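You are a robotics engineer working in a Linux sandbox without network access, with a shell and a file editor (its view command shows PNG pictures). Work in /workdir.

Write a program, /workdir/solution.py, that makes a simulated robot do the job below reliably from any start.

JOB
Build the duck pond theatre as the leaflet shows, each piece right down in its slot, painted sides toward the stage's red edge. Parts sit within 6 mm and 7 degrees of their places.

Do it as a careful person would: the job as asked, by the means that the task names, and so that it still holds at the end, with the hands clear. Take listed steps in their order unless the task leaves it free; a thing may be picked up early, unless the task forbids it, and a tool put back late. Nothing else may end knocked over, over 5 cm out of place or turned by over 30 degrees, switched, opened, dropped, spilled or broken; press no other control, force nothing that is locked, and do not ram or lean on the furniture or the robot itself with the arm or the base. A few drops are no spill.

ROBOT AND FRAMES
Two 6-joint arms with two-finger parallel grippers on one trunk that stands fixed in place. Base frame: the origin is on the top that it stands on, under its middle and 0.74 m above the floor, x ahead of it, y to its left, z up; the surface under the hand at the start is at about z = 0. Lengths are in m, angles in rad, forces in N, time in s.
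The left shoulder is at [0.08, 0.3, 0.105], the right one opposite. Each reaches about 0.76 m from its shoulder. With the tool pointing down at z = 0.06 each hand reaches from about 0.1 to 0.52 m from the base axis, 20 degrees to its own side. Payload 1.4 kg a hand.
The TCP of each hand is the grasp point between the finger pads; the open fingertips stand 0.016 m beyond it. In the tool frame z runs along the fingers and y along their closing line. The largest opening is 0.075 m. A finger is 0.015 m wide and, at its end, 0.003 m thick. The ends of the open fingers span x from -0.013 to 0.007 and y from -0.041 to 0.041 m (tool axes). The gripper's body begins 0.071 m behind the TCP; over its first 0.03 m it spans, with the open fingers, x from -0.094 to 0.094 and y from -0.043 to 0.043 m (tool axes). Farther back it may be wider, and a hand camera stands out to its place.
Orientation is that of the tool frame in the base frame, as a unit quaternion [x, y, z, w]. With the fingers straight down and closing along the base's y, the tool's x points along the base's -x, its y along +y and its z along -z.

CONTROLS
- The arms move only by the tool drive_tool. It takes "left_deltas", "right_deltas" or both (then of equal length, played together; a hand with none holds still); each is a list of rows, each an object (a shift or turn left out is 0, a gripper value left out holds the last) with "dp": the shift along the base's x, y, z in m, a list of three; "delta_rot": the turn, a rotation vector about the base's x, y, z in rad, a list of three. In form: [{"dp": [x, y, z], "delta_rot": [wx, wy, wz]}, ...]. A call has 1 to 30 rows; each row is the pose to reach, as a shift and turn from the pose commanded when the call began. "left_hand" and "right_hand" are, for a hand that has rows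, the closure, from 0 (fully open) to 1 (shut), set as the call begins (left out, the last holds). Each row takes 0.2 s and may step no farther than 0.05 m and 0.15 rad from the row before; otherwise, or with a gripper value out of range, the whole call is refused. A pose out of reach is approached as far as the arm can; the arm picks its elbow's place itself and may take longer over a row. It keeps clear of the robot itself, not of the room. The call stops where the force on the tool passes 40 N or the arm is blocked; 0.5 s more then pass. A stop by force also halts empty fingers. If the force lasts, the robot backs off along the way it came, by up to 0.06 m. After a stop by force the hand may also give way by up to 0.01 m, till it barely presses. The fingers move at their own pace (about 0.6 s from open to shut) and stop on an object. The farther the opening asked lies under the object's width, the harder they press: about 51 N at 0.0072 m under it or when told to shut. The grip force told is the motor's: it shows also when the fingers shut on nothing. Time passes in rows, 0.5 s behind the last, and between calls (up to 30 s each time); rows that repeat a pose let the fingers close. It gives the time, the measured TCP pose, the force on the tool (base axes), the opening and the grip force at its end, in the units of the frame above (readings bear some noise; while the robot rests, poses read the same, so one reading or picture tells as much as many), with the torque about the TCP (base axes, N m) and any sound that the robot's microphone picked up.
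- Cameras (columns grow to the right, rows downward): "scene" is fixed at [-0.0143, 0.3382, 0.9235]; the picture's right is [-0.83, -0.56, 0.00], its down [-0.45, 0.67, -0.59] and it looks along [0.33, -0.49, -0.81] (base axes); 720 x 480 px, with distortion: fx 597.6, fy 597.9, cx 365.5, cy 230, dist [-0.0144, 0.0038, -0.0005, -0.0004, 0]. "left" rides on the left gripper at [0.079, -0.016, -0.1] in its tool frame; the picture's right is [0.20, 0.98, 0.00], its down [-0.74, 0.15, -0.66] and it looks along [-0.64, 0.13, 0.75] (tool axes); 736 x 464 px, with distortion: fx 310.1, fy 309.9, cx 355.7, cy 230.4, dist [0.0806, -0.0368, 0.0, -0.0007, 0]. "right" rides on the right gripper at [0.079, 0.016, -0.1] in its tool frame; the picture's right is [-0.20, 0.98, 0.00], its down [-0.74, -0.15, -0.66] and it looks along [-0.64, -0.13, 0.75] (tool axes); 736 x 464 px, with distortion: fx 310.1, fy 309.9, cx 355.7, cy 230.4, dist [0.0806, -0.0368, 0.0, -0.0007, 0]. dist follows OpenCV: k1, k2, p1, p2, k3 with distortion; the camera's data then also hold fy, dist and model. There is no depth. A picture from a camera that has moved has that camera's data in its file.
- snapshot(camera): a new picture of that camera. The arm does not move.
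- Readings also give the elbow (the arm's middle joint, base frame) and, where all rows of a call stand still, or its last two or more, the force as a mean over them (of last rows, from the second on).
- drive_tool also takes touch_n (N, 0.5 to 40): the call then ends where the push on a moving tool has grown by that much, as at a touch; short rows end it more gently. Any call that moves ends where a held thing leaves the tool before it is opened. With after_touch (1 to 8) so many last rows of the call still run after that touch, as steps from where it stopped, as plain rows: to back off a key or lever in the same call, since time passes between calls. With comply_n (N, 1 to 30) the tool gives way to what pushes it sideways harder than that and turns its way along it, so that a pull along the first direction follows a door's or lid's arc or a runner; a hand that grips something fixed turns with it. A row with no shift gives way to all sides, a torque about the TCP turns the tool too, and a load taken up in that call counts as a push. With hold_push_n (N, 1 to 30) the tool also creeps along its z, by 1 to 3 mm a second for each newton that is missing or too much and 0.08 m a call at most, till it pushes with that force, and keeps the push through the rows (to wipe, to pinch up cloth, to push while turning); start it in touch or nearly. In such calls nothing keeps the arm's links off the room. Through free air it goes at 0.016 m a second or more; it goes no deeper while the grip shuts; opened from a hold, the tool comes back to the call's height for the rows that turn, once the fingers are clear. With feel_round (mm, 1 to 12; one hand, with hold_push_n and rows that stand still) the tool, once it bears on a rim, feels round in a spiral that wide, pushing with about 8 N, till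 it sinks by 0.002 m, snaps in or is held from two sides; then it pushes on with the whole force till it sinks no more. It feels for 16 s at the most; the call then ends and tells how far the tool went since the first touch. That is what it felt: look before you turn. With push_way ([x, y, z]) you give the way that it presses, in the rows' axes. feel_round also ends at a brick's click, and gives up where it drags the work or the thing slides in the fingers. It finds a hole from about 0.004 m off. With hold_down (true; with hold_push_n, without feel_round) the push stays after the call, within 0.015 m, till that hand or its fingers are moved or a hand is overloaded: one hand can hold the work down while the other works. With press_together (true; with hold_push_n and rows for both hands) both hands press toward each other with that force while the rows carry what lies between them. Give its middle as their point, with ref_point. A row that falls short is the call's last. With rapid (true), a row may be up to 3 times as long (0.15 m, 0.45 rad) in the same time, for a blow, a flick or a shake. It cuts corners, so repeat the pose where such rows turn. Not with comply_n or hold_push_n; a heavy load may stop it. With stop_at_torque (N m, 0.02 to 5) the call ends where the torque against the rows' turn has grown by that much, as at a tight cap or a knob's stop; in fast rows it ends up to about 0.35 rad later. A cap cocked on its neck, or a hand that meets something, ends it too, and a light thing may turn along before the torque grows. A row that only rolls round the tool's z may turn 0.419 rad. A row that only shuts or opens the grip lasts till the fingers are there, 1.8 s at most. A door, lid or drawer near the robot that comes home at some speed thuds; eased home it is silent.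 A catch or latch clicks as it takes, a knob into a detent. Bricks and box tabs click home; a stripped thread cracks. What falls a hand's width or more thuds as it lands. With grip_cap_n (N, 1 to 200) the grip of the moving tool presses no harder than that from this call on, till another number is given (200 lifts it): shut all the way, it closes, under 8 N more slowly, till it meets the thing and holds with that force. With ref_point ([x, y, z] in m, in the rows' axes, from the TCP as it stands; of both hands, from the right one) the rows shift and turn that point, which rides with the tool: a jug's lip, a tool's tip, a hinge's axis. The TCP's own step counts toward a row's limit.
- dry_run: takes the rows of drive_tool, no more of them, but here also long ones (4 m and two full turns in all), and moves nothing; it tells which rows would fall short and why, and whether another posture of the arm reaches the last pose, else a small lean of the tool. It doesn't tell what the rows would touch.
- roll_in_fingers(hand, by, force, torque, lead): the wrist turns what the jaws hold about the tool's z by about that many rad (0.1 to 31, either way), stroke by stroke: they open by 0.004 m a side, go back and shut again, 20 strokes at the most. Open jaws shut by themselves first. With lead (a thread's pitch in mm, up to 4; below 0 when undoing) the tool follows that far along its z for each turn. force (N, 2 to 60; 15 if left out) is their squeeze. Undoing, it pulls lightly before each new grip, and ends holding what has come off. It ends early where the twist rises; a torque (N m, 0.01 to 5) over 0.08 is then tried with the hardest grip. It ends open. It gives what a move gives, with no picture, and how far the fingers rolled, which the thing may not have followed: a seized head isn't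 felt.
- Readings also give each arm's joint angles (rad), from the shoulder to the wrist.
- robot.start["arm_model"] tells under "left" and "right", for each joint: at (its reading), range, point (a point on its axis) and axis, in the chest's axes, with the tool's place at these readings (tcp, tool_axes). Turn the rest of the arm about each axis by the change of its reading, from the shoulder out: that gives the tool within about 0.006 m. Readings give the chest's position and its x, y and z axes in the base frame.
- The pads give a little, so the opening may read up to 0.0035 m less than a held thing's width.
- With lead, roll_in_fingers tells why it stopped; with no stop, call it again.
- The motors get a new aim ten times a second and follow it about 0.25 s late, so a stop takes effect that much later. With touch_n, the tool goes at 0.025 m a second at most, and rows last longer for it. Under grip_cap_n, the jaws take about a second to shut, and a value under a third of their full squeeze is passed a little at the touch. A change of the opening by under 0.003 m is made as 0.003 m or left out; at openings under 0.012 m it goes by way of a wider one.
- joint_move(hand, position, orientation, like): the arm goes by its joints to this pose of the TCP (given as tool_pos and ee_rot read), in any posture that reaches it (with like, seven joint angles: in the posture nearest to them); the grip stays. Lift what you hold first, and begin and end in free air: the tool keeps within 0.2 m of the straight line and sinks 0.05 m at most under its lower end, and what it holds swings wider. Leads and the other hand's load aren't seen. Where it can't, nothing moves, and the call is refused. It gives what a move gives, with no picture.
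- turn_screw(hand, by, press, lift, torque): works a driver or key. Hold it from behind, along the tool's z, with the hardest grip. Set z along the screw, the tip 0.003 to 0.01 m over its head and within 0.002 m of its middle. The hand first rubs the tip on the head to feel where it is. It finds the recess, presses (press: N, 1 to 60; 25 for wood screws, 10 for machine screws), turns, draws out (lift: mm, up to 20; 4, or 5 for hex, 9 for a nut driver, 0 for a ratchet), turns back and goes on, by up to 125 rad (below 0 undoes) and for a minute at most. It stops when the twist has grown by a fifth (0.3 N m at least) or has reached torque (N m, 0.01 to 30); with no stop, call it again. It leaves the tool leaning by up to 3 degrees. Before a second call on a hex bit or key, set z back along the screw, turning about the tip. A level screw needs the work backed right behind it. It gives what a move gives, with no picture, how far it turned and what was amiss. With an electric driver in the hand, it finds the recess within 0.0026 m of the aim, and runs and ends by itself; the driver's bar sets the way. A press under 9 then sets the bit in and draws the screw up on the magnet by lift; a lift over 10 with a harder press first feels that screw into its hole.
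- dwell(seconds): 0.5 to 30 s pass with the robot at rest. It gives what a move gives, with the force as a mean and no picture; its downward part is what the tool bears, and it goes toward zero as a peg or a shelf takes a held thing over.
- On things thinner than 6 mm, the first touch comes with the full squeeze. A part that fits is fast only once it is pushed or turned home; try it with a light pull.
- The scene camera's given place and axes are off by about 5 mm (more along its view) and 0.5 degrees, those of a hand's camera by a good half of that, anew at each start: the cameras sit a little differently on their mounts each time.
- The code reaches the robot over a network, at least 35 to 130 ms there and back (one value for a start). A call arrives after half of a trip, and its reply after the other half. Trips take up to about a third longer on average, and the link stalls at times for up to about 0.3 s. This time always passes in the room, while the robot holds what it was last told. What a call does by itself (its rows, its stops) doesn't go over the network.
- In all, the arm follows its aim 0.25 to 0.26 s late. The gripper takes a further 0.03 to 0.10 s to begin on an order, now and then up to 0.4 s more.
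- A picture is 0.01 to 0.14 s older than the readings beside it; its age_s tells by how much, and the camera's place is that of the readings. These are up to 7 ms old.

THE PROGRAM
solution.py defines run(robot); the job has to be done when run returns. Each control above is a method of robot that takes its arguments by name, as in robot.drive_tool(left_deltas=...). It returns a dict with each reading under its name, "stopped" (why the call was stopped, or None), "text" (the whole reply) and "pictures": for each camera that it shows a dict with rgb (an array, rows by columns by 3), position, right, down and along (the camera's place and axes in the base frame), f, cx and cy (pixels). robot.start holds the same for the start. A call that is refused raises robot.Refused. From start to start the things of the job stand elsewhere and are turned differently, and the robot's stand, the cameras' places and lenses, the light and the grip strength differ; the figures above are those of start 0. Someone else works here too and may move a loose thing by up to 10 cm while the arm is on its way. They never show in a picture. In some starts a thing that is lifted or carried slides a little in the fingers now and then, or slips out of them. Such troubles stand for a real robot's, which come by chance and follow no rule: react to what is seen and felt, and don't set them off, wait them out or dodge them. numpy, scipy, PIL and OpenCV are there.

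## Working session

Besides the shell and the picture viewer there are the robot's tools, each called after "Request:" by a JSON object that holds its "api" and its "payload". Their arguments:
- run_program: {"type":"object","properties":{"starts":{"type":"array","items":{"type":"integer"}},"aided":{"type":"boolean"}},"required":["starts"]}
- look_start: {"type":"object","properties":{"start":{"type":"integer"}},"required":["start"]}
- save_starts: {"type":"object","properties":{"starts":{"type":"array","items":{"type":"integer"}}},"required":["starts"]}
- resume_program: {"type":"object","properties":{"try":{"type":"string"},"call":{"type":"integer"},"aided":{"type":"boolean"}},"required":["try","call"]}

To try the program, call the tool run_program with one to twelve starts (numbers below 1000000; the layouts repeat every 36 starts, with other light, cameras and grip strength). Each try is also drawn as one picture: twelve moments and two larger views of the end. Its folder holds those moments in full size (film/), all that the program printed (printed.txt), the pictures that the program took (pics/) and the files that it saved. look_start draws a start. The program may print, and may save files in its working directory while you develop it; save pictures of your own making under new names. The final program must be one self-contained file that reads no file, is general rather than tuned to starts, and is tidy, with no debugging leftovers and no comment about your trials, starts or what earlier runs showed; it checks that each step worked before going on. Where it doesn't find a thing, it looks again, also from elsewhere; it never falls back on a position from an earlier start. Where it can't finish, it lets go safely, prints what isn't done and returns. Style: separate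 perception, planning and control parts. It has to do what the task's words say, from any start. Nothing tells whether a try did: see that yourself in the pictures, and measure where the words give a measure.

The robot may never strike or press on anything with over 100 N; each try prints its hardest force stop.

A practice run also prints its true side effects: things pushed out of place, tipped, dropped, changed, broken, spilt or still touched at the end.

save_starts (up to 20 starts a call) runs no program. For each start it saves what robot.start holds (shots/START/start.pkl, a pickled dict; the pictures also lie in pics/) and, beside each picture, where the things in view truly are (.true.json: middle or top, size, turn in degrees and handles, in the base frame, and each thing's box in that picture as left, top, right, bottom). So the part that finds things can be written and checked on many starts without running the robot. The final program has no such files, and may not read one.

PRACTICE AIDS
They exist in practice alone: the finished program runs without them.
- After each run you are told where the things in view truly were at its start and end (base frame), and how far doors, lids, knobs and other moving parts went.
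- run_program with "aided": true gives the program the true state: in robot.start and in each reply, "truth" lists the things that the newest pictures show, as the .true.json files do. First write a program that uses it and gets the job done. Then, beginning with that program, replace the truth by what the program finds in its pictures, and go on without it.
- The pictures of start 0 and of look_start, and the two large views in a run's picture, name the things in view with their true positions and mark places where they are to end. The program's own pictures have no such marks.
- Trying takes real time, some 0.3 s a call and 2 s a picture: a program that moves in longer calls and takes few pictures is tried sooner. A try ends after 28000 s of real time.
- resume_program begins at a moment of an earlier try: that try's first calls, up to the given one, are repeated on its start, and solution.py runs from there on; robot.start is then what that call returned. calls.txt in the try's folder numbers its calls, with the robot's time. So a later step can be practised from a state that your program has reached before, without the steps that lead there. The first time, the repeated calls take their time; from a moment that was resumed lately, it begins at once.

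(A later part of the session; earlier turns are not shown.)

Request:
{"api": "run_program", "payload": {"starts": [190,226,262,298,109,110,111,112]}}

```text
start 190: the program ran to its end; ended at 1762 s after 683 calls; force stops 0; side effects: none; picture: runs/021_start190/film.png
truly, at the start (base frame, m): sky flat middle [0.509, 0.157, 0.088], turned -90.0 degrees; hill flat middle [0.509, -0.377, 0.056], turned -90.0 degrees; apple tree middle [0.439, 0.212, 0.073], turned -90.0 degrees; cherry tree middle [0.439, 0.102, 0.073], turned -90.0 degrees; long wave strip middle [0.439, -0.377, 0.032], turned -90.0 degrees; mother duck middle [0.369, 0.211, 0.046], turned -90.0 degrees; duckling middle [0.369, 0.096, 0.034], turned -90.0 degrees; duckling middle [0.369, -0.314, 0.034], turned -90.0 degrees; short wave strip middle [0.304, 0.157, 0.026], turned -90.0 degrees; reed clump middle [0.369, -0.385, 0.046], turned -90.0 degrees; reed clump middle [0.369, -0.45, 0.046], turned -90.0 degrees; card sun middle [0.246, 0.157, 0.059], turned -90.0 degrees; curtain pillar middle [0.304, -0.332, 0.087], turned -90.0 degrees; curtain pillar middle [0.304, -0.422, 0.087], turned -90.0 degrees; star arch middle [0.554, -0.284, 0.01], turned 90.0 degrees; theatre board middle [0.374, -0.11, 0.03], turned -90.0 degrees
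truly, at the end (base frame, m): sky flat middle [0.409, -0.11, 0.093], turned -90.0 degrees; hill flat middle [0.381, -0.11, 0.061], turned -90.0 degrees; apple tree middle [0.353, -0.044, 0.078], turned -90.0 degrees; cherry tree middle [0.353, -0.177, 0.078], turned -90.0 degrees; long wave strip middle [0.325, -0.111, 0.037], turned -90.0 degrees; mother duck middle [0.297, -0.066, 0.051], turned -91.0 degrees; duckling middle [0.297, -0.125, 0.039], turned -90.0 degrees; duckling middle [0.297, -0.169, 0.039], turned -90.0 degrees; short wave strip middle [0.269, -0.11, 0.031], turned -90.0 degrees; reed clump middle [0.269, -0.034, 0.051], turned -89.0 degrees; reed clump middle [0.269, -0.186, 0.051], turned -90.0 degrees; card sun middle [0.408, -0.161, 0.161], turned -90.0 degrees; curtain pillar middle [0.243, -0.002, 0.092], turned -90.0 degrees; curtain pillar middle [0.243, -0.219, 0.092], turned -90.0 degrees; star arch middle [0.211, -0.489, 0.019], turned -132.0 degrees
A step failed: no way to grasp the arch
A step failed: the arch is not where it was
A step failed: the fingers have missed the arch
A step failed: the arch is not to be seen in the hand
A step failed: the arch is not to be seen in the hand
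A step failed: the arch is not to be seen in the hand
A step failed: the arch is not to be seen in the hand
A step failed: the arch is not to be seen in the hand
A step failed: the arch is not where it was
UNFINISHED ['arch']
calls 683 real 2463 in calls 1964 cpu 412 MB 410

start 226: the program ran to its end; ended at 50 s after 37 calls; force stops 0; side effects: none; picture: runs/021_start226/film.png
truly, at the start (base frame, m): sky flat middle [0.509, 0.157, 0.088], turned -90.0 degrees; hill flat middle [0.509, -0.377, 0.056], turned -90.0 degrees; apple tree middle [0.439, 0.212, 0.073], turned -90.0 degrees; cherry tree middle [0.439, 0.102, 0.073], turned -90.0 degrees; long wave strip middle [0.439, -0.377, 0.032], turned -90.0 degrees; mother duck middle [0.369, 0.211, 0.046], turned -90.0 degrees; duckling middle [0.369, 0.096, 0.034], turned -90.0 degrees; duckling middle [0.369, -0.314, 0.034], turned -90.0 degrees; short wave strip middle [0.304, 0.157, 0.026], turned -90.0 degrees; reed clump middle [0.369, -0.385, 0.046], turned -90.0 degrees; reed clump middle [0.369, -0.45, 0.046], turned -90.0 degrees; card sun middle [0.246, 0.157, 0.059], turned -90.0 degrees; curtain pillar middle [0.304, -0.332, 0.087], turned -90.0 degrees; curtain pillar middle [0.304, -0.422, 0.087], turned -90.0 degrees; star arch middle [0.554, -0.284, 0.01], turned 90.0 degrees; theatre board middle [0.374, -0.11, 0.03], turned -90.0 degrees
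truly, at the end (base frame, m): sky flat middle [0.509, 0.157, 0.088], turned -90.0 degrees; cherry tree middle [0.439, 0.102, 0.073], turned -90.0 degrees; long wave strip middle [0.439, -0.377, 0.032], turned -90.0 degrees; reed clump middle [0.369, -0.385, 0.046], turned -90.0 degrees; reed clump middle [0.369, -0.45, 0.046], turned -90.0 degrees; card sun middle [0.246, 0.157, 0.059], turned -90.0 degrees; curtain pillar middle [0.304, -0.422, 0.087], turned -90.0 degrees
A step failed: the kit is not in sight
A step failed: the kit is not in sight
A step failed: the kit is not in sight
UNFINISHED ['sky', 'sun', 'hill', 'apple tree', 'cherry tree', 'long wave', 'mother duck', 'first duckling', 'second duckling', 'left reed', 'right reed', 'short wave', 'left pillar', 'right pillar', 'arch']
calls 37 real 72 in calls 55 cpu 14 MB 203

start 262: the program ran to its end; ended at 1538 s after 642 calls; force stops 0; side effects: none; picture: runs/021_start262/film.png
truly, at the start (base frame, m): sky flat middle [0.509, 0.157, 0.088], turned -90.0 degrees; hill flat middle [0.509, -0.378, 0.056], turned -90.0 degrees; apple tree middle [0.439, 0.212, 0.073], turned -90.0 degrees; cherry tree middle [0.439, 0.102, 0.073], turned -90.0 degrees; long wave strip middle [0.439, -0.378, 0.032], turned -90.0 degrees; mother duck middle [0.369, 0.211, 0.046], turned -90.0 degrees; duckling middle [0.369, 0.095, 0.034], turned -90.0 degrees; duckling middle [0.369, -0.314, 0.034], turned -90.0 degrees; short wave strip middle [0.304, 0.157, 0.026], turned -90.0 degrees; reed clump middle [0.369, -0.385, 0.046], turned -90.0 degrees; reed clump middle [0.369, -0.45, 0.046], turned -90.0 degrees; card sun middle [0.246, 0.157, 0.059], turned -90.0 degrees; curtain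 pillar middle [0.304, -0.332, 0.087], turned -90.0 degrees; curtain pillar middle [0.304, -0.422, 0.087], turned -90.0 degrees; star arch middle [0.554, -0.284, 0.01], turned 90.0 degrees; theatre board middle [0.374, -0.11, 0.03], turned -90.0 degrees
truly, at the end (base frame, m): sky flat middle [0.409, -0.11, 0.093], turned -90.0 degrees; hill flat middle [0.381, -0.111, 0.061], turned -90.0 degrees; apple tree middle [0.353, -0.044, 0.078], turned -90.0 degrees; cherry tree middle [0.353, -0.176, 0.078], turned -90.0 degrees; long wave strip middle [0.325, -0.11, 0.037], turned -90.0 degrees; mother duck middle [0.297, -0.066, 0.051], turned -90.0 degrees; duckling middle [0.297, -0.126, 0.039], turned -90.0 degrees; duckling middle [0.297, -0.169, 0.039], turned -90.0 degrees; short wave strip middle [0.269, -0.11, 0.031], turned -90.0 degrees; reed clump middle [0.269, -0.035, 0.051], turned -90.0 degrees; reed clump middle [0.269, -0.187, 0.051], turned -90.0 degrees; card sun middle [0.408, -0.161, 0.161], turned -90.0 degrees; curtain pillar middle [0.243, -0.003, 0.092], turned -90.0 degrees; curtain pillar middle [0.243, -0.219, 0.092], turned -89.0 degrees; star arch middle [0.243, -0.111, 0.177], turned -90.0 degrees
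A step failed: no way to grasp the arch
A step failed: the right arm does not reach
A step failed: the fingers have missed the arch
UNFINISHED []
calls 642 real 2201 in calls 1802 cpu 320 MB 393

start 298: the program ran to its end; ended at 1792 s after 700 calls; force stops 0; side effects: none; picture: runs/021_start298/film.png
truly, at the start (base frame, m): sky flat middle [0.509, 0.157, 0.088], turned -90.0 degrees; hill flat middle [0.509, -0.377, 0.056], turned -90.0 degrees; apple tree middle [0.439, 0.212, 0.073], turned -90.0 degrees; cherry tree middle [0.439, 0.102, 0.073], turned -90.0 degrees; long wave strip middle [0.439, -0.377, 0.032], turned -90.0 degrees; mother duck middle [0.369, 0.211, 0.046], turned -90.0 degrees; duckling middle [0.369, 0.096, 0.034], turned -90.0 degrees; duckling middle [0.369, -0.314, 0.034], turned -90.0 degrees; short wave strip middle [0.304, 0.157, 0.026], turned -90.0 degrees; reed clump middle [0.369, -0.385, 0.046], turned -90.0 degrees; reed clump middle [0.369, -0.45, 0.046], turned -90.0 degrees; card sun middle [0.246, 0.157, 0.059], turned -90.0 degrees; curtain pillar middle [0.304, -0.332, 0.087], turned -90.0 degrees; curtain pillar middle [0.304, -0.422, 0.087], turned -90.0 degrees; star arch middle [0.554, -0.284, 0.01], turned 90.0 degrees; theatre board middle [0.374, -0.11, 0.03], turned -90.0 degrees
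truly, at the end (base frame, m): sky flat middle [0.409, -0.109, 0.093], turned -90.0 degrees; hill flat middle [0.381, -0.11, 0.061], turned -90.0 degrees; apple tree middle [0.35, -0.044, 0.078], turned -90.0 degrees; cherry tree middle [0.353, -0.176, 0.078], turned -90.0 degrees; long wave strip middle [0.325, -0.11, 0.037], turned -90.0 degrees; mother duck middle [0.297, -0.066, 0.051], turned -90.0 degrees; duckling middle [0.297, -0.125, 0.039], turned -90.0 degrees; duckling middle [0.297, -0.169, 0.039], turned -90.0 degrees; short wave strip middle [0.269, -0.109, 0.031], turned -90.0 degrees; reed clump middle [0.269, -0.034, 0.051], turned -89.0 degrees; reed clump middle [0.269, -0.187, 0.051], turned -90.0 degrees; card sun middle [0.409, -0.162, 0.161], turned -90.0 degrees; curtain pillar middle [0.243, -0.002, 0.092], turned -89.0 degrees; curtain pillar middle [0.243, -0.219, 0.092], turned -90.0 degrees; star arch middle [0.243, -0.111, 0.177], turned -90.0 degrees
A step failed: the fingers have missed the arch
A step failed: the right arm does not reach
A step failed: the arch is not where it was
A step failed: the arch is not to be seen in the hand
A step failed: no way for the fingers to the arch
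A step failed: no way for the fingers to the arch
UNFINISHED []
calls 700 real 2495 in calls 2019 cpu 381 MB 388

start 109: the program ran to its end; ended at 1426 s after 584 calls; force stops 0; side effects: none; picture: runs/021_start109/film.png
truly, at the start (base frame, m): sky flat middle [0.459, 0.107, 0.088], turned -90.0 degrees; hill flat middle [0.459, -0.427, 0.056], turned -90.0 degrees; apple tree middle [0.389, 0.162, 0.073], turned -90.0 degrees; cherry tree middle [0.389, 0.052, 0.073], turned -90.0 degrees; long wave strip middle [0.389, -0.427, 0.032], turned -90.0 degrees; duckling middle [0.319, 0.046, 0.034], turned -90.0 degrees; duckling middle [0.319, -0.364, 0.034], turned -90.0 degrees; short wave strip middle [0.254, 0.107, 0.026], turned -90.0 degrees; reed clump middle [0.319, -0.435, 0.046], turned -90.0 degrees; reed clump middle [0.319, -0.5, 0.046], turned -90.0 degrees; card sun middle [0.196, 0.107, 0.059], turned -90.0 degrees; curtain pillar middle [0.254, -0.382, 0.087], turned -90.0 degrees; curtain pillar middle [0.254, -0.466, 0.088], turned -90.0 degrees; star arch middle [0.439, -0.16, 0.029], turned -90.0 degrees; theatre stage middle [0.277, -0.16, 0.019], turned -90.0 degrees; theatre board middle [0.324, -0.16, 0.03], turned -90.0 degrees
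truly, at the end (base frame, m): sky flat middle [0.359, -0.16, 0.093], turned -90.0 degrees; hill flat middle [0.331, -0.16, 0.061], turned -90.0 degrees; apple tree middle [0.306, -0.094, 0.078], turned -90.0 degrees; cherry tree middle [0.303, -0.226, 0.078], turned -90.0 degrees; long wave strip middle [0.275, -0.16, 0.037], turned -90.0 degrees; mother duck middle [0.247, -0.116, 0.051], turned -90.0 degrees; duckling middle [0.247, -0.175, 0.039], turned -90.0 degrees; duckling middle [0.247, -0.219, 0.039], turned -90.0 degrees; short wave strip middle [0.219, -0.161, 0.031], turned -90.0 degrees; reed clump middle [0.219, -0.084, 0.051], turned -92.0 degrees; reed clump middle [0.219, -0.237, 0.051], turned -90.0 degrees; card sun middle [0.358, -0.212, 0.161], turned -90.0 degrees; curtain pillar middle [0.193, -0.052, 0.092], turned -90.0 degrees; curtain pillar middle [0.193, -0.268, 0.092], turned -89.0 degrees; star arch middle [0.193, -0.16, 0.177], turned -90.0 degrees
UNFINISHED []
calls 584 real 1992 in calls 1657 cpu 266 MB 378

start 110: the program ran to its end; ended at 1513 s after 616 calls; force stops 0; side effects: none; picture: runs/021_start110/film.png
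truly, at the start (base frame, m): sky flat middle [0.459, 0.107, 0.088], turned -90.0 degrees; hill flat middle [0.459, -0.427, 0.056], turned -90.0 degrees; apple tree middle [0.389, 0.162, 0.073], turned -90.0 degrees; cherry tree middle [0.389, 0.052, 0.073], turned -90.0 degrees; long wave strip middle [0.389, -0.427, 0.032], turned -90.0 degrees; mother duck middle [0.319, 0.161, 0.046], turned -90.0 degrees; duckling middle [0.319, 0.046, 0.034], turned -90.0 degrees; duckling middle [0.319, -0.364, 0.034], turned -90.0 degrees; short wave strip middle [0.254, 0.107, 0.026], turned -90.0 degrees; reed clump middle [0.319, -0.435, 0.046], turned -90.0 degrees; reed clump middle [0.319, -0.5, 0.046], turned -90.0 degrees; card sun middle [0.196, 0.107, 0.059], turned -90.0 degrees; curtain pillar middle [0.254, -0.382, 0.087], turned -90.0 degrees; curtain pillar middle [0.254, -0.472, 0.087], turned -90.0 degrees; star arch middle [0.439, -0.16, 0.029], turned -90.0 degrees; theatre stage middle [0.277, -0.16, 0.019], turned -90.0 degrees
truly, at the end (base frame, m): sky flat middle [0.359, -0.16, 0.093], turned -90.0 degrees; hill flat middle [0.331, -0.16, 0.061], turned -90.0 degrees; apple tree middle [0.306, -0.094, 0.078], turned -90.0 degrees; cherry tree middle [0.303, -0.226, 0.078], turned -90.0 degrees; long wave strip middle [0.275, -0.161, 0.037], turned -90.0 degrees; mother duck middle [0.247, -0.116, 0.051], turned -90.0 degrees; duckling middle [0.247, -0.175, 0.039], turned -90.0 degrees; duckling middle [0.247, -0.219, 0.039], turned -90.0 degrees; short wave strip middle [0.219, -0.16, 0.031], turned -90.0 degrees; reed clump middle [0.219, -0.084, 0.051], turned -91.0 degrees; card sun middle [0.358, -0.212, 0.161], turned -90.0 degrees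; curtain pillar middle [0.193, -0.052, 0.092], turned -90.0 degrees; curtain pillar middle [0.193, -0.268, 0.092], turned -90.0 degrees; star arch middle [0.194, -0.159, 0.177], turned -90.0 degrees; cam toy leaflet middle [0.604, 0.76, 0.253], turned -90.0 degrees
UNFINISHED []
calls 616 real 2086 in calls 1735 cpu 284 MB 484

start 111: the program ran to its end; ended at 1404 s after 588 calls; force stops 0; side effects: none; picture: runs/021_start111/film.png
truly, at the start (base frame, m): sky flat middle [0.459, 0.107, 0.088], turned -90.0 degrees; hill flat middle [0.459, -0.427, 0.056], turned -90.0 degrees; apple tree middle [0.389, 0.162, 0.073], turned -90.0 degrees; cherry tree middle [0.389, 0.052, 0.073], turned -90.0 degrees; long wave strip middle [0.389, -0.427, 0.032], turned -90.0 degrees; mother duck middle [0.319, 0.161, 0.046], turned -90.0 degrees; duckling middle [0.319, 0.046, 0.034], turned -90.0 degrees; duckling middle [0.319, -0.364, 0.034], turned -90.0 degrees; short wave strip middle [0.254, 0.107, 0.026], turned -90.0 degrees; reed clump middle [0.319, -0.435, 0.046], turned -90.0 degrees; reed clump middle [0.319, -0.5, 0.046], turned -90.0 degrees; card sun middle [0.196, 0.107, 0.059], turned -90.0 degrees; curtain pillar middle [0.254, -0.382, 0.087], turned -90.0 degrees; curtain pillar middle [0.254, -0.472, 0.087], turned -90.0 degrees; star arch middle [0.439, -0.16, 0.029], turned -90.0 degrees
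truly, at the end (base frame, m): sky flat middle [0.359, -0.16, 0.093], turned -90.0 degrees; hill flat middle [0.331, -0.16, 0.061], turned -90.0 degrees; apple tree middle [0.303, -0.093, 0.078], turned -90.0 degrees; cherry tree middle [0.303, -0.227, 0.078], turned -90.0 degrees; long wave strip middle [0.275, -0.16, 0.037], turned -90.0 degrees; mother duck middle [0.247, -0.116, 0.051], turned -90.0 degrees; duckling middle [0.247, -0.175, 0.039], turned -90.0 degrees; duckling middle [0.247, -0.219, 0.039], turned -90.0 degrees; short wave strip middle [0.219, -0.159, 0.031], turned -90.0 degrees; reed clump middle [0.219, -0.084, 0.051], turned -91.0 degrees; reed clump middle [0.219, -0.235, 0.051], turned -90.0 degrees; card sun middle [0.359, -0.212, 0.161], turned -90.0 degrees; curtain pillar middle [0.193, -0.052, 0.092], turned -90.0 degrees; curtain pillar middle [0.193, -0.268, 0.092], turned -89.0 degrees; star arch middle [0.193, -0.16, 0.177], turned -90.0 degrees
UNFINISHED []
calls 588 real 1926 in calls 1573 cpu 268 MB 375

start 112: the program ran to its end; ended at 1444 s after 594 calls; force stops 0; side effects: none; picture: runs/021_start112/film.png
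truly, at the start (base frame, m): sky flat middle [0.459, 0.107, 0.088], turned -90.0 degrees; hill flat middle [0.459, -0.427, 0.056], turned -90.0 degrees; apple tree middle [0.389, 0.162, 0.073], turned -90.0 degrees; cherry tree middle [0.389, 0.052, 0.073], turned -90.0 degrees; long wave strip middle [0.389, -0.427, 0.032], turned -90.0 degrees; mother duck middle [0.319, 0.161, 0.046], turned -90.0 degrees; duckling middle [0.319, 0.046, 0.034], turned -90.0 degrees; duckling middle [0.319, -0.364, 0.034], turned -90.0 degrees; short wave strip middle [0.254, 0.107, 0.026], turned -90.0 degrees; reed clump middle [0.319, -0.435, 0.046], turned -90.0 degrees; reed clump middle [0.319, -0.5, 0.046], turned -90.0 degrees; card sun middle [0.196, 0.107, 0.059], turned -90.0 degrees; curtain pillar middle [0.254, -0.382, 0.087], turned -90.0 degrees; curtain pillar middle [0.254, -0.472, 0.087], turned -90.0 degrees; star arch middle [0.439, -0.16, 0.029], turned -90.0 degrees
truly, at the end (base frame, m): sky flat middle [0.359, -0.161, 0.093], turned -90.0 degrees; hill flat middle [0.331, -0.16, 0.061], turned -90.0 degrees; apple tree middle [0.303, -0.095, 0.078], turned -90.0 degrees; cherry tree middle [0.306, -0.226, 0.078], turned -90.0 degrees; long wave strip middle [0.275, -0.159, 0.037], turned -90.0 degrees; mother duck middle [0.247, -0.116, 0.051], turned -90.0 degrees; duckling middle [0.247, -0.175, 0.039], turned -90.0 degrees; duckling middle [0.247, -0.219, 0.039], turned -90.0 degrees; short wave strip middle [0.219, -0.16, 0.031], turned -90.0 degrees; reed clump middle [0.219, -0.084, 0.051], turned -92.0 degrees; reed clump middle [0.219, -0.236, 0.051], turned -90.0 degrees; card sun middle [0.358, -0.212, 0.161], turned -90.0 degrees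; curtain pillar middle [0.193, -0.052, 0.092], turned -90.0 degrees; curtain pillar middle [0.193, -0.268, 0.092], turned -90.0 degrees; star arch middle [0.193, -0.16, 0.177], turned -90.0 degrees
UNFINISHED []
calls 594 real 1945 in calls 1603 cpu 262 MB 375
```

```bash
cd /workdir; cut -c1-220 runs/021_start226/full.txt | head -50; ls runs/021_start226/fits | head -60; cat dev/show.py
```

```text
    look 1 scene b:331/0.07 stage:348/0.04 [-13.3 -3.6  0.2 -1.7 -4.3 23.6] [-0.7 -0. -0.  0.  0. -0.5]
    look 1 scene b:334/0.08 stage:352/0.04 J:stage [-9.1 -0.6 1. -2.4 -5.4 15.4] [-2.2 -0.5 -0.  0.  0.  2.8]
    look 1 scene b:320/0.09 stage:354/0.04 J:stage [-4.3 -1.1 0.3 -0.4 -0.8 7.6] [-8.8 3.7 -0.  0.  0. 15.5]
    look 1 scene b:335/0.09 stage:346/0.04 [-10.6 -0.8  1.1 -2.1 -7.2 16.7] [-0.7 -0.2 -0.  0.  0. -0.9]
    look 1 scene b:335/0.10 stage:346/0.04 [-10.9 -1.9  1.  -1.5 -7.  17.8] [-0.6 -0.1 -0.  0.  0. -0.4]
    look 1 scene b:319/0.09 [-1.8 -0.9 0.3 0.3 0.4 3.8]
    look 1 scene b:318/0.08 [-0.8 -0.8 0.5 0.7 0.7 2.4]
    look 1 scene b:318/0.09 [-1.7 -0.5 0.5 0.2 0.4 3.5]
    look 3 left b:53/0.98 b:49/0.51 [ 0.1 1.5 1.4 -1.4 -0.3 1.4]
    look 8 right b:49/0.61 b:48/0.98 [ 4.2 0.  0.5 -1. -0.9 1.4]
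    look 11 scene b:167/0.06 stage:6/0.00 [-2.2 -1.6 -0.3 0.6 0. -2. ] [0. 0. 0. 0. 0. 0.]
    look 11 scene b:163/0.05 stage:2/0.00 [ 1.8 1. -0.1 0.6 0.4 -1.4] [0. 0. 0. 0. 0. 0.]
    look 11 scene b:163/0.04 stage:2/0.00 [ 2.9 1.  0.  0.4 0.5 -2.9] [0. 0. 0. 0. 0. 0.]
    look 11 scene stage:2/0.00 [0. 0. 0. 0. 0. 0.] [0. 0. 0. 0. 0. 0.]
    look 12 left b:0/0.00 stage:0/0.00 [0. 0. 0. 0. 0. 0.] [0. 0. 0. 0. 0. 0.]
    look 13 right b:0/0.00 stage:0/0.00 [0. 0. 0. 0. 0. 0.] [0. 0. 0. 0. 0. 0.]
A step failed: the kit is not in sight
    look 14 scene b:164/0.05 stage:6/0.00 [-3.1 0.1 -0.3 0.  0.9 0.7] [0. 0. 0. 0. 0. 0.]
    look 14 scene b:164/0.07 stage:2/0.00 [ 0.7 0.3 -0.2 0.5 0.2 0.1] [0. 0. 0. 0. 0. 0.]
    look 14 scene b:163/0.05 stage:6/0.00 [ 4.5 -1.3 -0.4 0.1 -0.2 -6.6] [0. 0. 0. 0. 0. 0.]
    look 14 scene stage:2/0.00 [0. 0. 0. 0. 0. 0.] [0. 0. 0. 0. 0. 0.]
    look 16 left b:56/0.98 b:53/0.70 [ 0.3 -0.2 0.3 -2.5 -2.5 0.6]
    look 20 right b:53/0.94 b:54/0.98 [ 0.4 0.1 0.3 0.4 -2.9 0. ]
    look 23 scene b:174/0.06 stage:2/0.00 [-6.6 -2.9 0.9 -3.9 -1. 13. ] [0. 0. 0. 0. 0. 0.]
    look 23 scene b:174/0.06 stage:4/0.00 [-6.5 -2.9 0.9 -4. -1.1 12.8] [0. 0. 0. 0. 0. 0.]
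    look 23 scene b:174/0.06 stage:4/0.00 [-6.6 -2.8 0.9 -4. -1.1 12.9] [0. 0. 0. 0. 0. 0.]
    look 23 scene stage:11/0.00 [0. 0. 0. 0. 0. 0.] [0. 0. 0. 0. 0. 0.]
    look 24 left b:0/0.00 stage:0/0.00 [0. 0. 0. 0. 0. 0.] [0. 0. 0. 0. 0. 0.]
    look 25 right b:0/0.00 stage:0/0.00 [0. 0. 0. 0. 0. 0.] [0. 0. 0. 0. 0. 0.]
A step failed: the kit is not in sight
    look 26 scene b:173/0.05 stage:4/0.00 [-5.9 -2.5 1.1 -4.1 -1.2 11.8] [0. 0. 0. 0. 0. 0.]
    look 26 scene b:174/0.06 stage:4/0.00 [-6.1 -2.8 0.9 -3.9 -1.2 12.2] [0. 0. 0. 0. 0. 0.]
    look 26 scene b:174/0.06 stage:4/0.00 [-6.9 -3.4 0.7 -3.9 -1.1 13.4] [0. 0. 0. 0. 0. 0.]
    look 26 scene stage:11/0.00 [0. 0. 0. 0. 0. 0.] [0. 0. 0. 0. 0. 0.]
    look 28 left b:56/0.98 b:53/0.74 [ 0.2 -0.1 0.2 -1.3 -1.5 0.2]
    look 32 right b:53/0.94 b:54/0.98 [ 0.2 0.  0.2 0.1 -1.8 -0.1]
    look 35 scene b:176/0.07 stage:4/0.00 [-2.1 1.2 0.4 -0.6 -1.1 6.9] [0. 0. 0. 0. 0. 0.]
    look 35 scene b:175/0.06 stage:4/0.00 [-1.3 1.5 0.6 -0.7 -1.  6. ] [0. 0. 0. 0. 0. 0.]
    look 35 scene b:172/0.07 stage:4/0.00 [ 2.8 1.4 0.5 -0.7 -0.8 2.5] [0. 0. 0. 0. 0. 0.]
    look 35 scene stage:8/0.00 [0. 0. 0. 0. 0. 0.] [0. 0. 0. 0. 0. 0.]
    look 36 left b:0/0.00 stage:0/0.00 [0. 0. 0. 0. 0. 0.] [0. 0. 0. 0. 0. 0.]
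    look 37 right b:0/0.00 stage:0/0.00 [0. 0. 0. 0. 0. 0.] [0. 0. 0. 0. 0. 0.]
A step failed: the kit is not in sight
== [37] end t=48 cpu=14
0001.jpg
0001.png
0003.jpg
0003.png
0008.jpg
0008.png
0011.jpg
0011.png
0012.jpg
0012.png
0013.jpg
0013.png
0014.jpg
0014.png
0016.jpg
0016.png
0020.jpg
0020.png
0023.jpg
0023.png
0024.jpg
0024.png
0025.jpg
0025.png
0026.jpg
0026.png
0028.jpg
0028.png
0032.jpg
0032.png
0035.jpg
0035.png
0036.jpg
0036.png
0037.jpg
0037.png
import sys,glob,cv2,numpy as np
run,_,st=sys.argv[1].partition('.'); d=sorted(glob.glob('/workdir/runs/%03d_start%s'%(int(run),st or '*')))[0]; cols=int(sys.argv[2]); ims=[]
for n in sys.argv[3:]: ims.append(cv2.resize(cv2.imread(d+'/fits/%04d.jpg'%int(n)),(1472,928)))
while len(ims)%cols: ims.append(ims[0]*0)
im=np.vstack([np.hstack(ims[i:i+cols]) for i in range(0,len(ims),cols)]); f=min(1,1700/im.shape[1])
cv2.imwrite('/workdir/pics/a.png',cv2.resize(im,None,fx=f,fy=f,interpolation=cv2.INTER_AREA))
```

```bash
cd /workdir; python3 dev/show.py 21.226 2 1 11
```

```text
(no output)
```

View /workdir/pics/a.png

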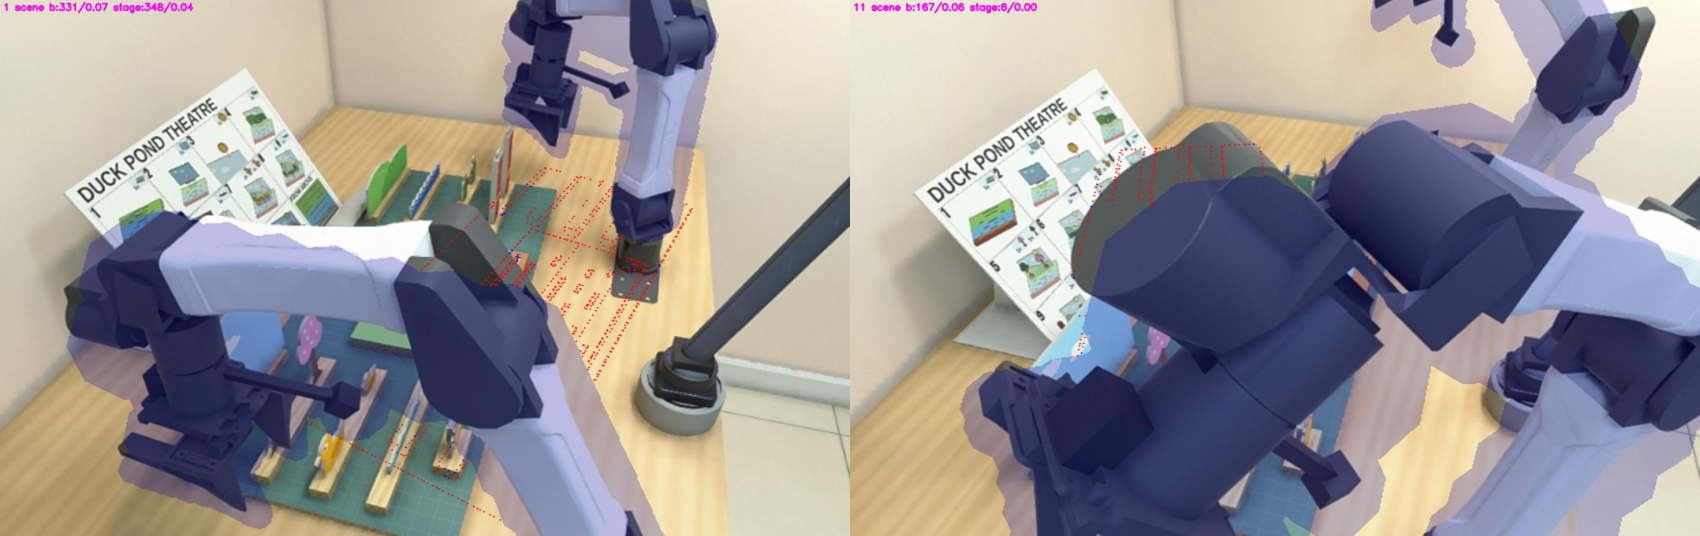

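```bash
cd /workdir; cat src/p4b_finder.py; cat src/p5_belief.py; cat dev/lib.py | head -70; ls shots
```

```text
# ======================================================================================
# Perception: finding a thing anywhere in a picture
# ======================================================================================


def hues(colours):
    """Colours as shares of their sum, with a little of their brightness."""
    values = np.minimum(colours, 255) + 6.0
    total = values.sum(-1, keepdims=True)
    return np.concatenate([values / total - 1 / 3, 0.1 * np.log(total)], -1)


def misfit(seen, expected):
    """How far hues are from those expected, from 0 to 1; strong ones vary more."""
    return np.minimum(np.linalg.norm(seen - expected, axis=-1) / (0.07 + 0.36 * np.linalg.norm(expected[..., :3], axis=-1)), 1)


def sorted_out(colours):
    """A few colours that stand for these, and which of them each is like."""
    _, first, kinds = np.unique((colours // 16) @ (1, 32, 1024), return_index=True, return_inverse=True)
    return colours[first], kinds


def surface(shape, count=160):
    """Patches of a shape as it looks from six sides: their middles, their normals scaled by their areas, and their
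    colours in full light."""
    size, patches = shape.high - shape.low, []
    pitch = np.sqrt(2 * size @ np.roll(size, 1) / count)
    for side in np.r_[np.eye(3), -np.eye(3)]:
        counts = np.where(side, 1, np.ceil(size / pitch)).astype(int)
        eye = (shape.low + shape.high) / 2 + 50 * side
        rays = unit(shape.low + size * (np.array(list(np.ndindex(*counts))) + 0.5) / counts - eye)
        reach, colours = trace(eye, rays, [Body(shape, np.eye(4))])
        area = np.prod(np.where(side, 1, size / counts))
        patches += [(eye + far * ray, area * side, colour) for far, ray, colour in zip(reach, rays, colours / lit(side[None], UP)) if np.isfinite(far)]
    return map(np.array, zip(*patches))


class Ground:
    """How high the table and what lies on it are, between the robot's feet and the leaflet."""
    CORNER, CELL, SIZE = np.array([-0.18, -0.6]), 0.003, np.array([160, 400])

    def __init__(self, bodies):
        eye = 50 * UP
        spots = self.CORNER + self.CELL * np.indices(self.SIZE).reshape(2, -1).T
        rays = unit(np.pad(spots, ((0, 0), (0, 1))) - eye)
        self.heights = np.maximum(eye[2] + rays[:, 2] * trace(eye, rays, bodies)[0], 0).reshape(self.SIZE)

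    def holds(self, points, beyond=0.0):
        """Whether they are over it, or no farther than this beyond its far side."""
        return ((points[..., :2] > self.CORNER) & (points[..., :2] < self.CORNER + self.CELL * self.SIZE + (beyond, 0))).all(-1)

    def rest(self, shape, frames):
        """The poses raised or lowered till the shape touches."""
        points = carry(frames, shape.some(50))
        cells = np.clip(np.rint((points[..., :2] - self.CORNER) / self.CELL).astype(int), 0, self.SIZE - 1)
        return shifted(frames, (self.heights[cells[..., 0], cells[..., 1]] - points[..., 2]).max(1)[:, None] * UP)


class Clues:
    """For each pixel of a view and each colour of a palette, how much better that colour accounts for the pixel
    than the known scene does."""
    STRIDE = 2

    def __init__(self, view, palette, scene, ground):
        self.view, self.eye, self.size = view, view.pose[:3, 3], view.size // self.STRIDE
        seen = cv2.resize(view.image, tuple(self.size), interpolation=cv2.INTER_AREA).reshape(-1, 3)
        self.rays = view.rays((np.indices(self.size[::-1]).reshape(2, -1).T[:, ::-1] + 0.5) * self.STRIDE - 0.5)
        self.reach, expected = trace(self.eye, self.rays, scene + view.fingers)
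        shown = np.isinf(view.cover[::self.STRIDE, ::self.STRIDE].ravel()) & ground.holds(floor(self.eye, self.rays), 0.15)
        known = shown & np.isfinite(self.reach) & (seen.max(1) < 250)
        ratios = np.r_[seen[known] / expected[known], [(1, 1, 1)]]
        tint = np.median(ratios / ratios.mean(1, keepdims=True), 0) * np.median(ratios)
        self.gains = shown * (self._unexplained(seen, expected, tint, shown) - misfit(hues(seen), hues(palette * tint)[:, None]))

    def _unexplained(self, seen, expected, tint, shown):
        """How far each pixel is from any blend of the colours that the scene should have there or next to it.
        Large areas are taken to have the colour that most of them shows."""
        palette, kinds = sorted_out(expected)
        areas = [seen[shown & (kinds == kind)] for kind in range(len(palette))]
        usual = hues(np.array([np.median(area, 0) if len(area) > 1500 else colour * tint for area, colour in zip(areas, palette)]))
        low, high = (spread_out(usual[kinds].reshape(*self.size[::-1], 4), np.ones((3, 3))).reshape(-1, 4) for spread_out in (cv2.erode, cv2.dilate))
        return misfit(hues(seen), np.clip(hues(seen), low, high))

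    def weigh(self, points, areas, kinds):
        """For stacks of patches, the gain of each stack and the area that it should show."""
        offsets = points - self.eye
        lengths = np.linalg.norm(offsets, axis=2)
        cells = (self.view.pixels(offsets @ self.view.pose[:3, :3]) + 0.5) // self.STRIDE
        inside = ((cells >= 0) & (cells < self.size)).all(2)
        index = np.where(inside, cells @ (1, self.size[0]), 0).astype(int)
        facing = np.maximum(-(areas * offsets).sum(2) / lengths, 0) * inside * (lengths < self.reach[index] + 0.004)
        return (facing * self.gains[kinds, index]).sum(1), facing.sum(1)


class Finder:
    """Proposes poses at which a shape accounts for colours in some pictures that the rest of the scene does not."""

    def __init__(self, views, shape, scene, ground, rng):
        self.shape, self.ground, self.rng = shape, ground, rng
        self.points, self.areas, colours = surface(shape)
        palette, self.kinds = sorted_out(colours)
        self.shaded = len(palette)
        self.clues = [Clues(view, np.r_[palette, SIDE_LIGHT * palette], scene, ground) for view in views]

    def score(self, frames):
        """For a stack of poses, about what share of the shape accounts for something."""
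        points, areas = carry(frames, self.points), carry(pose(rotation=frames[:, :3, :3]), self.areas)
        kinds = self.kinds + self.shaded * (unit(areas)[..., 2] < 0.5)
        gain, area = np.sum([clues.weigh(points, areas, kinds) for clues in self.clues], 0)
        return gain / (area + 0.1 * len(self.clues) * np.abs(self.areas).sum()) * self.ground.holds(frames[:, :3, 3])

    def _likelihood(self, frames, rests):
        """The score, less for poses that are tilted from all attitudes of rest."""
        tilts = np.linalg.norm(frames[:, None, 2, :3] - rests[:, 2], axis=2).min(1)
        return self.score(frames) * (0.75 + 0.25 / (1 + tilts / 0.1))

    def _seeds(self, clues, rests, tilt, count):
        """Poses that put a patch of the shape on a pixel of its colour."""
        odds = np.maximum(clues.gains.reshape(2, self.shaded, -1).max(0), 0) ** 2 * np.bincount(self.kinds)[:, None] + 1e-12
        kinds, pixels = np.unravel_index(self.rng.choice(odds.size, count, p=odds.ravel() / odds.sum()), odds.shape)
        patches = np.argmax((self.kinds == kinds[:, None]) * self.rng.random((count, len(self.kinds))), 1)
        tilts = Rotation.from_rotvec(tilt * self.rng.standard_t(2, (count, 3))).as_matrix()
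        frames = pose(rotation=about(2, self.rng.uniform(-np.pi, np.pi, count)) @ tilts @ self.rng.choice(rests, count))
        for _ in range(2):
            spots = carry(frames, self.points[patches, None])[:, 0]
            hits = clues.eye + (floor(clues.eye, clues.rays[pixels]) - clues.eye) * (1 - spots[:, 2:] / clues.eye[2])
            frames = self.ground.rest(self.shape, shifted(frames, hits - spots))
        return frames

    def _polish(self, frame, rests, tilt):
        middle, size = pose((self.shape.low + self.shape.high) / 2), np.linalg.norm(self.shape.high - self.shape.low)
        frames = frame[None]
        for scatter in np.geomspace(0.1 * size, 0.001, 9):
            frames = np.repeat(frames @ middle, 240 // len(frames), 0)
            steps = self.rng.normal(size=(len(frames), 6)) * (self.rng.random((len(frames), 6)) < 0.6)
            steps *= np.r_[[scatter] * 3, tilt, tilt, 2 * scatter / size]
            frames = pose(frames[:, :3, 3] + steps[:, :3], Rotation.from_rotvec(steps[:, 3:]).as_matrix() @ frames[:, :3, :3])
            frames = self.ground.rest(self.shape, frames @ inverse(middle))
            frames = frames[np.argsort(-self._likelihood(frames, rests))[:6]]
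        return frames[0]

    def proposals(self, rests, tilt, count):
        """So many different poses, the best first. The shape rests in one of these attitudes, about so much tilted."""
        frames = np.concatenate([self._seeds(clues, rests, tilt, 2000) for clues in np.resize(self.clues, 10)])
        scores, found = np.concatenate([self._likelihood(part, rests) for part in np.split(frames, 10)]), []
        corners = np.array(list(itertools.product(*zip(self.shape.low, self.shape.high))))
        for _ in range(2 * count):
            seed = frames[scores.argmax()]
            found.append(self._polish(seed, rests, tilt))
            for frame in (seed, found[-1]):
                apart = np.linalg.norm(carry(frames, corners) - carry(frame, corners), axis=2).mean(1)
                scores[apart < 0.2 * np.linalg.norm(corners[0] - corners[-1])] = -np.inf
        return [found[k] for k in np.argsort(-self._likelihood(np.array(found), rests))[:count]]
# ======================================================================================
# Perception: what is known of the arms' errors and of where things are
# ======================================================================================


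def read_joints(reply, hand):
    """The joint angles are told coarsely, so they are refined by the tool's pose. The third of seven is not a joint."""
    chain, q = CHAINS[hand], np.delete(reply[hand + "_joint angles"], 2)
    tool = pose(reply[hand + "_tool_pos"], Rotation.from_quat(reply[hand + "_ee_rot"]).as_matrix())
    rates, noise = chain.rates(q), spread([0.17] * 3, [1] * 3)
    return q + rates.T @ np.linalg.solve(rates @ rates.T + noise, difference(tool, chain.tool(q)))


class Belief:
    """A Kalman filter over named blocks of six numbers: joint errors, or small steps from an anchoring pose."""
    DRIFT = np.array([0.0012, 0.0009, 0.0012, 0.002, 0.002, 0.003])

    def __init__(self):
        self.blocks, self.anchors, self.carriers = {}, {}, {}
        self.state, self.covariance = np.zeros(0), np.zeros((0, 0))
        self.readings, self.ways, self.gaps = {}, {hand: np.zeros(6) for hand in HANDS}, {}
        for hand, chain in CHAINS.items():
            self.reset((hand, "foot"), spread([0.004] * 3, [0.015] * 3), pose(chain.foot))
            self.reset((hand, "mount"), spread([0.0025] * 3, [0.0045] * 3), chain.mount)
            self.reset((hand, "zero"), spread(0.008, 0.01, 0.01, 0.03, 0.04, 0.04))
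            self.reset((hand, "flex"), spread(0, 0.0004, 0.0005, 0.003, 0.005, 0), values=(0, 0.0008, 0.0012, 0.007, 0.013, 0))
            self.reset((hand, "play"), spread(0.001, 0, 0, 0.0015, 0.0015, 0.001), values=(0.002, 0, 0, 0.001, 0.001, 0))
            self.reset((hand, "drift"), spread(self.DRIFT))

    def reset(self, name, covariance, anchor=None, carrier=None, values=0):
        if name not in self.blocks:
            self.blocks[name] = slice(len(self.state), len(self.state) + 6)
            self.state, self.covariance = np.pad(self.state, (0, 6)), np.pad(self.covariance, (0, 6))
        block = self.blocks[name]
        self.covariance[block] = self.covariance[:, block] = 0
        self.state[block], self.covariance[block, block] = values, covariance
        self.anchors[name], self.carriers[name] = anchor, carrier

    def loosen(self, name, covariance):
        self.covariance[self.blocks[name], self.blocks[name]] += covariance

    def renew(self, name, covariance):
        """Keeps a thing's pose, but with this doubt in place of what was learnt."""
        self.reset(name, covariance, self[name], self.carriers[name])

    def doubt(self, name):
        return self.covariance[self.blocks[name], self.blocks[name]]

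    def __getitem__(self, name):
        values = self.state[self.blocks[name]]
        return values if self.anchors[name] is None else nudged(self.anchors[name], values)

    def note(self, reply):
        for hand in HANDS:
            self.read(hand, read_joints(reply, hand), reply[hand + "_finger_gap"])

    def read(self, hand, joints, gap):
        """Takes in new readings; the part of the joints' errors that follows no rule fades as the arm moves."""
        moved = joints - self.readings.get(hand, joints)
        self.readings[hand], self.gaps[hand] = joints, gap
        self.ways[hand] = np.clip(self.ways[hand] + moved / 0.002, -1, 1)
        kept = np.exp(-np.linalg.norm(moved) / 0.6)
        block = self.blocks[hand, "drift"]
        self.state[block] *= kept
        self.covariance[block] *= kept
        self.covariance[:, block] *= kept
        self.loosen((hand, "drift"), spread(self.DRIFT) * (1 - kept ** 2))

    def shake(self, hand, ways, shaken):
        """Joints that have swung to and fro are anywhere in their play."""
        self.ways[hand] = ways
        self.loosen((hand, "drift"), spread(0.0008 * shaken))

    def joint_errors(self, hand, joints, ways):
        """True joint angles less those read, for joints that last moved the given ways."""
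        load = CHAINS[hand].load(joints)
        slack = np.where(np.isin(np.arange(6), (0, 5)), -ways, np.tanh(load / 0.05))
        return self[hand, "zero"] + self[hand, "drift"] + self[hand, "flex"] * load + self[hand, "play"] * slack

    def joints(self, hand):
        return self.readings[hand] + self.joint_errors(hand, self.readings[hand], self.ways[hand])

    def stand(self, hand):
        """The frame that an arm's chain is given in, in the board's frame."""
        return inverse(self["board"]) @ self[hand, "foot"] @ pose(-CHAINS[hand].foot)

    def tool(self, hand):
        return self.stand(hand) @ CHAINS[hand].tool(self.joints(hand))

    def frame(self, carrier):
        """The frame that a piece's pose is kept in: that of a hand, of another thing or, with no carrier, of the board."""
        return self.tool(carrier) if carrier in HANDS else self.where(carrier) if carrier else np.eye(4)

    def lineage(self, name):
        """The name, that of its carrier, that of the carrier's carrier, and so on."""
        return [name] + self.lineage(self.carriers.get(name)) if name else []

    def where(self, name):
        """The pose of a camera, the stage or a piece in the board's frame."""
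        if name in HANDS:
            return self.tool(name) @ self[name, "mount"]
        if name == "scene":
            return inverse(self["board"]) @ self[name]
        return self.frame(self.carriers[name]) @ self[name]

    def _rates(self, function, *names):
        """How a pose that depends on the board and on these hands and things changes with the state."""
        blocks = [block for key, block in self.blocks.items() if key == "board" or key in names or key[0] in names]
        here, rates = function(), np.zeros((6, len(self.state)))
        for index in np.r_[tuple(blocks)]:
            if self.covariance[index, index] > 0:
                self.state[index] += 1e-6
                rates[:, index] = difference(function(), here) / 1e-6
                self.state[index] -= 1e-6
        return rates

    def rates(self, names):
        return np.vstack([self._rates(lambda: self.where(name), *self.lineage(name)) for name in names])

    def absorb(self, rates, prior, steps, posterior):
        """Takes in a fit that began with the prior covariance and ended at these steps with the posterior one."""
        gain = self.covariance @ rates.T @ np.linalg.pinv(prior, rcond=1e-13, hermitian=True)
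        self.state += gain @ steps
        self.covariance -= gain @ (prior - posterior) @ gain.T
        self.covariance = (self.covariance + self.covariance.T) / 2

    def hand_over(self, name, carrier):
        """From now on the piece moves with this carrier."""
        def relative():
            return inverse(self.frame(carrier)) @ self.where(name)

        block, change = self.blocks[name], np.eye(len(self.state))
        change[block] = self._rates(relative, *self.lineage(name), *self.lineage(carrier))
        self.anchors[name], self.carriers[name], self.state[block] = relative(), carrier, 0
        self.covariance = change @ self.covariance @ change.T

    def lay_flat(self, name):
        """A piece that hangs free in a hand lies flat between the pads, whatever was thought before."""
        grip, block = self[name], self.blocks[name]
        normal = grip[:3, np.abs(grip[1, :3]).argmax()]
        axes = turn(np.cross(normal, (0, np.sign(normal[1]), 0))) @ grip[:3, :3]
        spot = carry(inverse(grip), PINCH) * (np.abs(axes[1]) < 0.5)
        self.anchors[name], self.state[block] = pose(PINCH - axes @ spot, axes), 0
        across = np.r_[block][[1, 3, 5]]
        self.covariance[across] = self.covariance[:, across] = 0
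        self.let_slip(name, spread(0.0002, 0.0002, 0.0002, 0.006, 0.004, 0.006))

    def slip(self, name, covariance):
        """The covariance of a held piece's step, given that about the pinch in the tool's axes."""
        return swung(covariance, self[name][:3, 3] - PINCH)

    def let_slip(self, name, covariance):
        self.loosen(name, self.slip(name, covariance))
import os; os.environ["OPENBLAS_NUM_THREADS"]=os.environ["OMP_NUM_THREADS"]="1"
import glob,pickle,json,os,sys,time
_src="".join(open(f).read()+"\n\n" for f in sorted(glob.glob("/workdir/src/p*.py")))
if open('/workdir/dev/_all.py').read()!=_src: open('/workdir/dev/_all.py','w').write(_src)
exec(compile(_src,'/workdir/dev/_all.py','exec'))
np.set_printoptions(precision=4,suppress=True,linewidth=180)
def save(n,im): cv2.imwrite('/workdir/pics/'+n+'.png',np.ascontiguousarray(np.clip(im,0,255).astype(np.uint8)[...,::-1]))
def start(n): return pickle.load(open(f'/workdir/shots/{n}/start.pkl','rb'))
def truth(n): return json.load(open(f'/workdir/shots/{n}/pics/000_scene.true.json'))['things']
def stage_xy(n):
    t=[x for x in truth(n) if x['name']=='sky flat'][0]['centre']
    return np.array([t[0]-0.182,t[1]-0.267])
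def draw(view,sets,sc=1,flip=True,text='',hid=True):
    im=view.image.copy()
    if hid: m=view.cover<9; im[m]=im[m]*0.75+[0,0,40]
    im=cv2.resize(im,None,fx=sc,fy=sc,interpolation=cv2.INTER_CUBIC); im=np.clip(im,0,255).astype(np.uint8)
    for e in sets:
        if e.view is not view: continue
        px=view.project(e.points()); m=e.misses if e.misses is not None else np.zeros(len(e))
        for p,k in zip(px,m):
            cv2.circle(im,tuple(np.round(((p+.5)*sc-.5)*16).astype(int)),14,(0,0,255) if k<1 else (255,0,0),-1,cv2.LINE_AA,4)
    if flip: im=np.ascontiguousarray(im[::-1,::-1])
    cv2.putText(im,text,(5,18),0,0.55,(255,0,255),2)
    return im
def grid(ims,cols):
    ims=[cv2.resize(i,ims[0].shape[1::-1]) for i in ims]
    while len(ims)%cols: ims.append(ims[0]*0)
    return np.vstack([np.hstack(ims[i:i+cols]) for i in range(0,len(ims),cols)])
def ortho(view,o,u,v,w,h,scene=None):
    j,i=np.meshgrid(np.arange(w),np.arange(h))
    P=(np.array(o)+j[...,None]*np.array(u)+i[...,None]*np.array(v)).reshape(-1,3)
    m=view.project(P).reshape(h,w,2).astype(np.float32); ok=view.shows(P,1).reshape(h,w)
    return cv2.remap(view.image,m[...,0],m[...,1],cv2.INTER_CUBIC),ok
FITS=[]
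def REPORT(fit,attempt): FITS.append(fit)
class Still:
    def __init__(s,st): s.start=st
    def snapshot(s,camera): return s.start
def reads(belief,r):
    for h in HANDS: belief.read(h,CHAINS[h].solve(pose(r[h+'_tool_pos'],Rotation.from_quat(r[h+'_ee_rot']).as_matrix())),r[h+'_finger_gap'])
0
1
10
11
12
13
14
15
16
19
2
20
21
22
23
24
25
26
27
28
29
3
30
31
32
33
34
35
360006
360010
360015
360016
4
42
5
51
52
53
6
7
78
8
82
87
88
9
```

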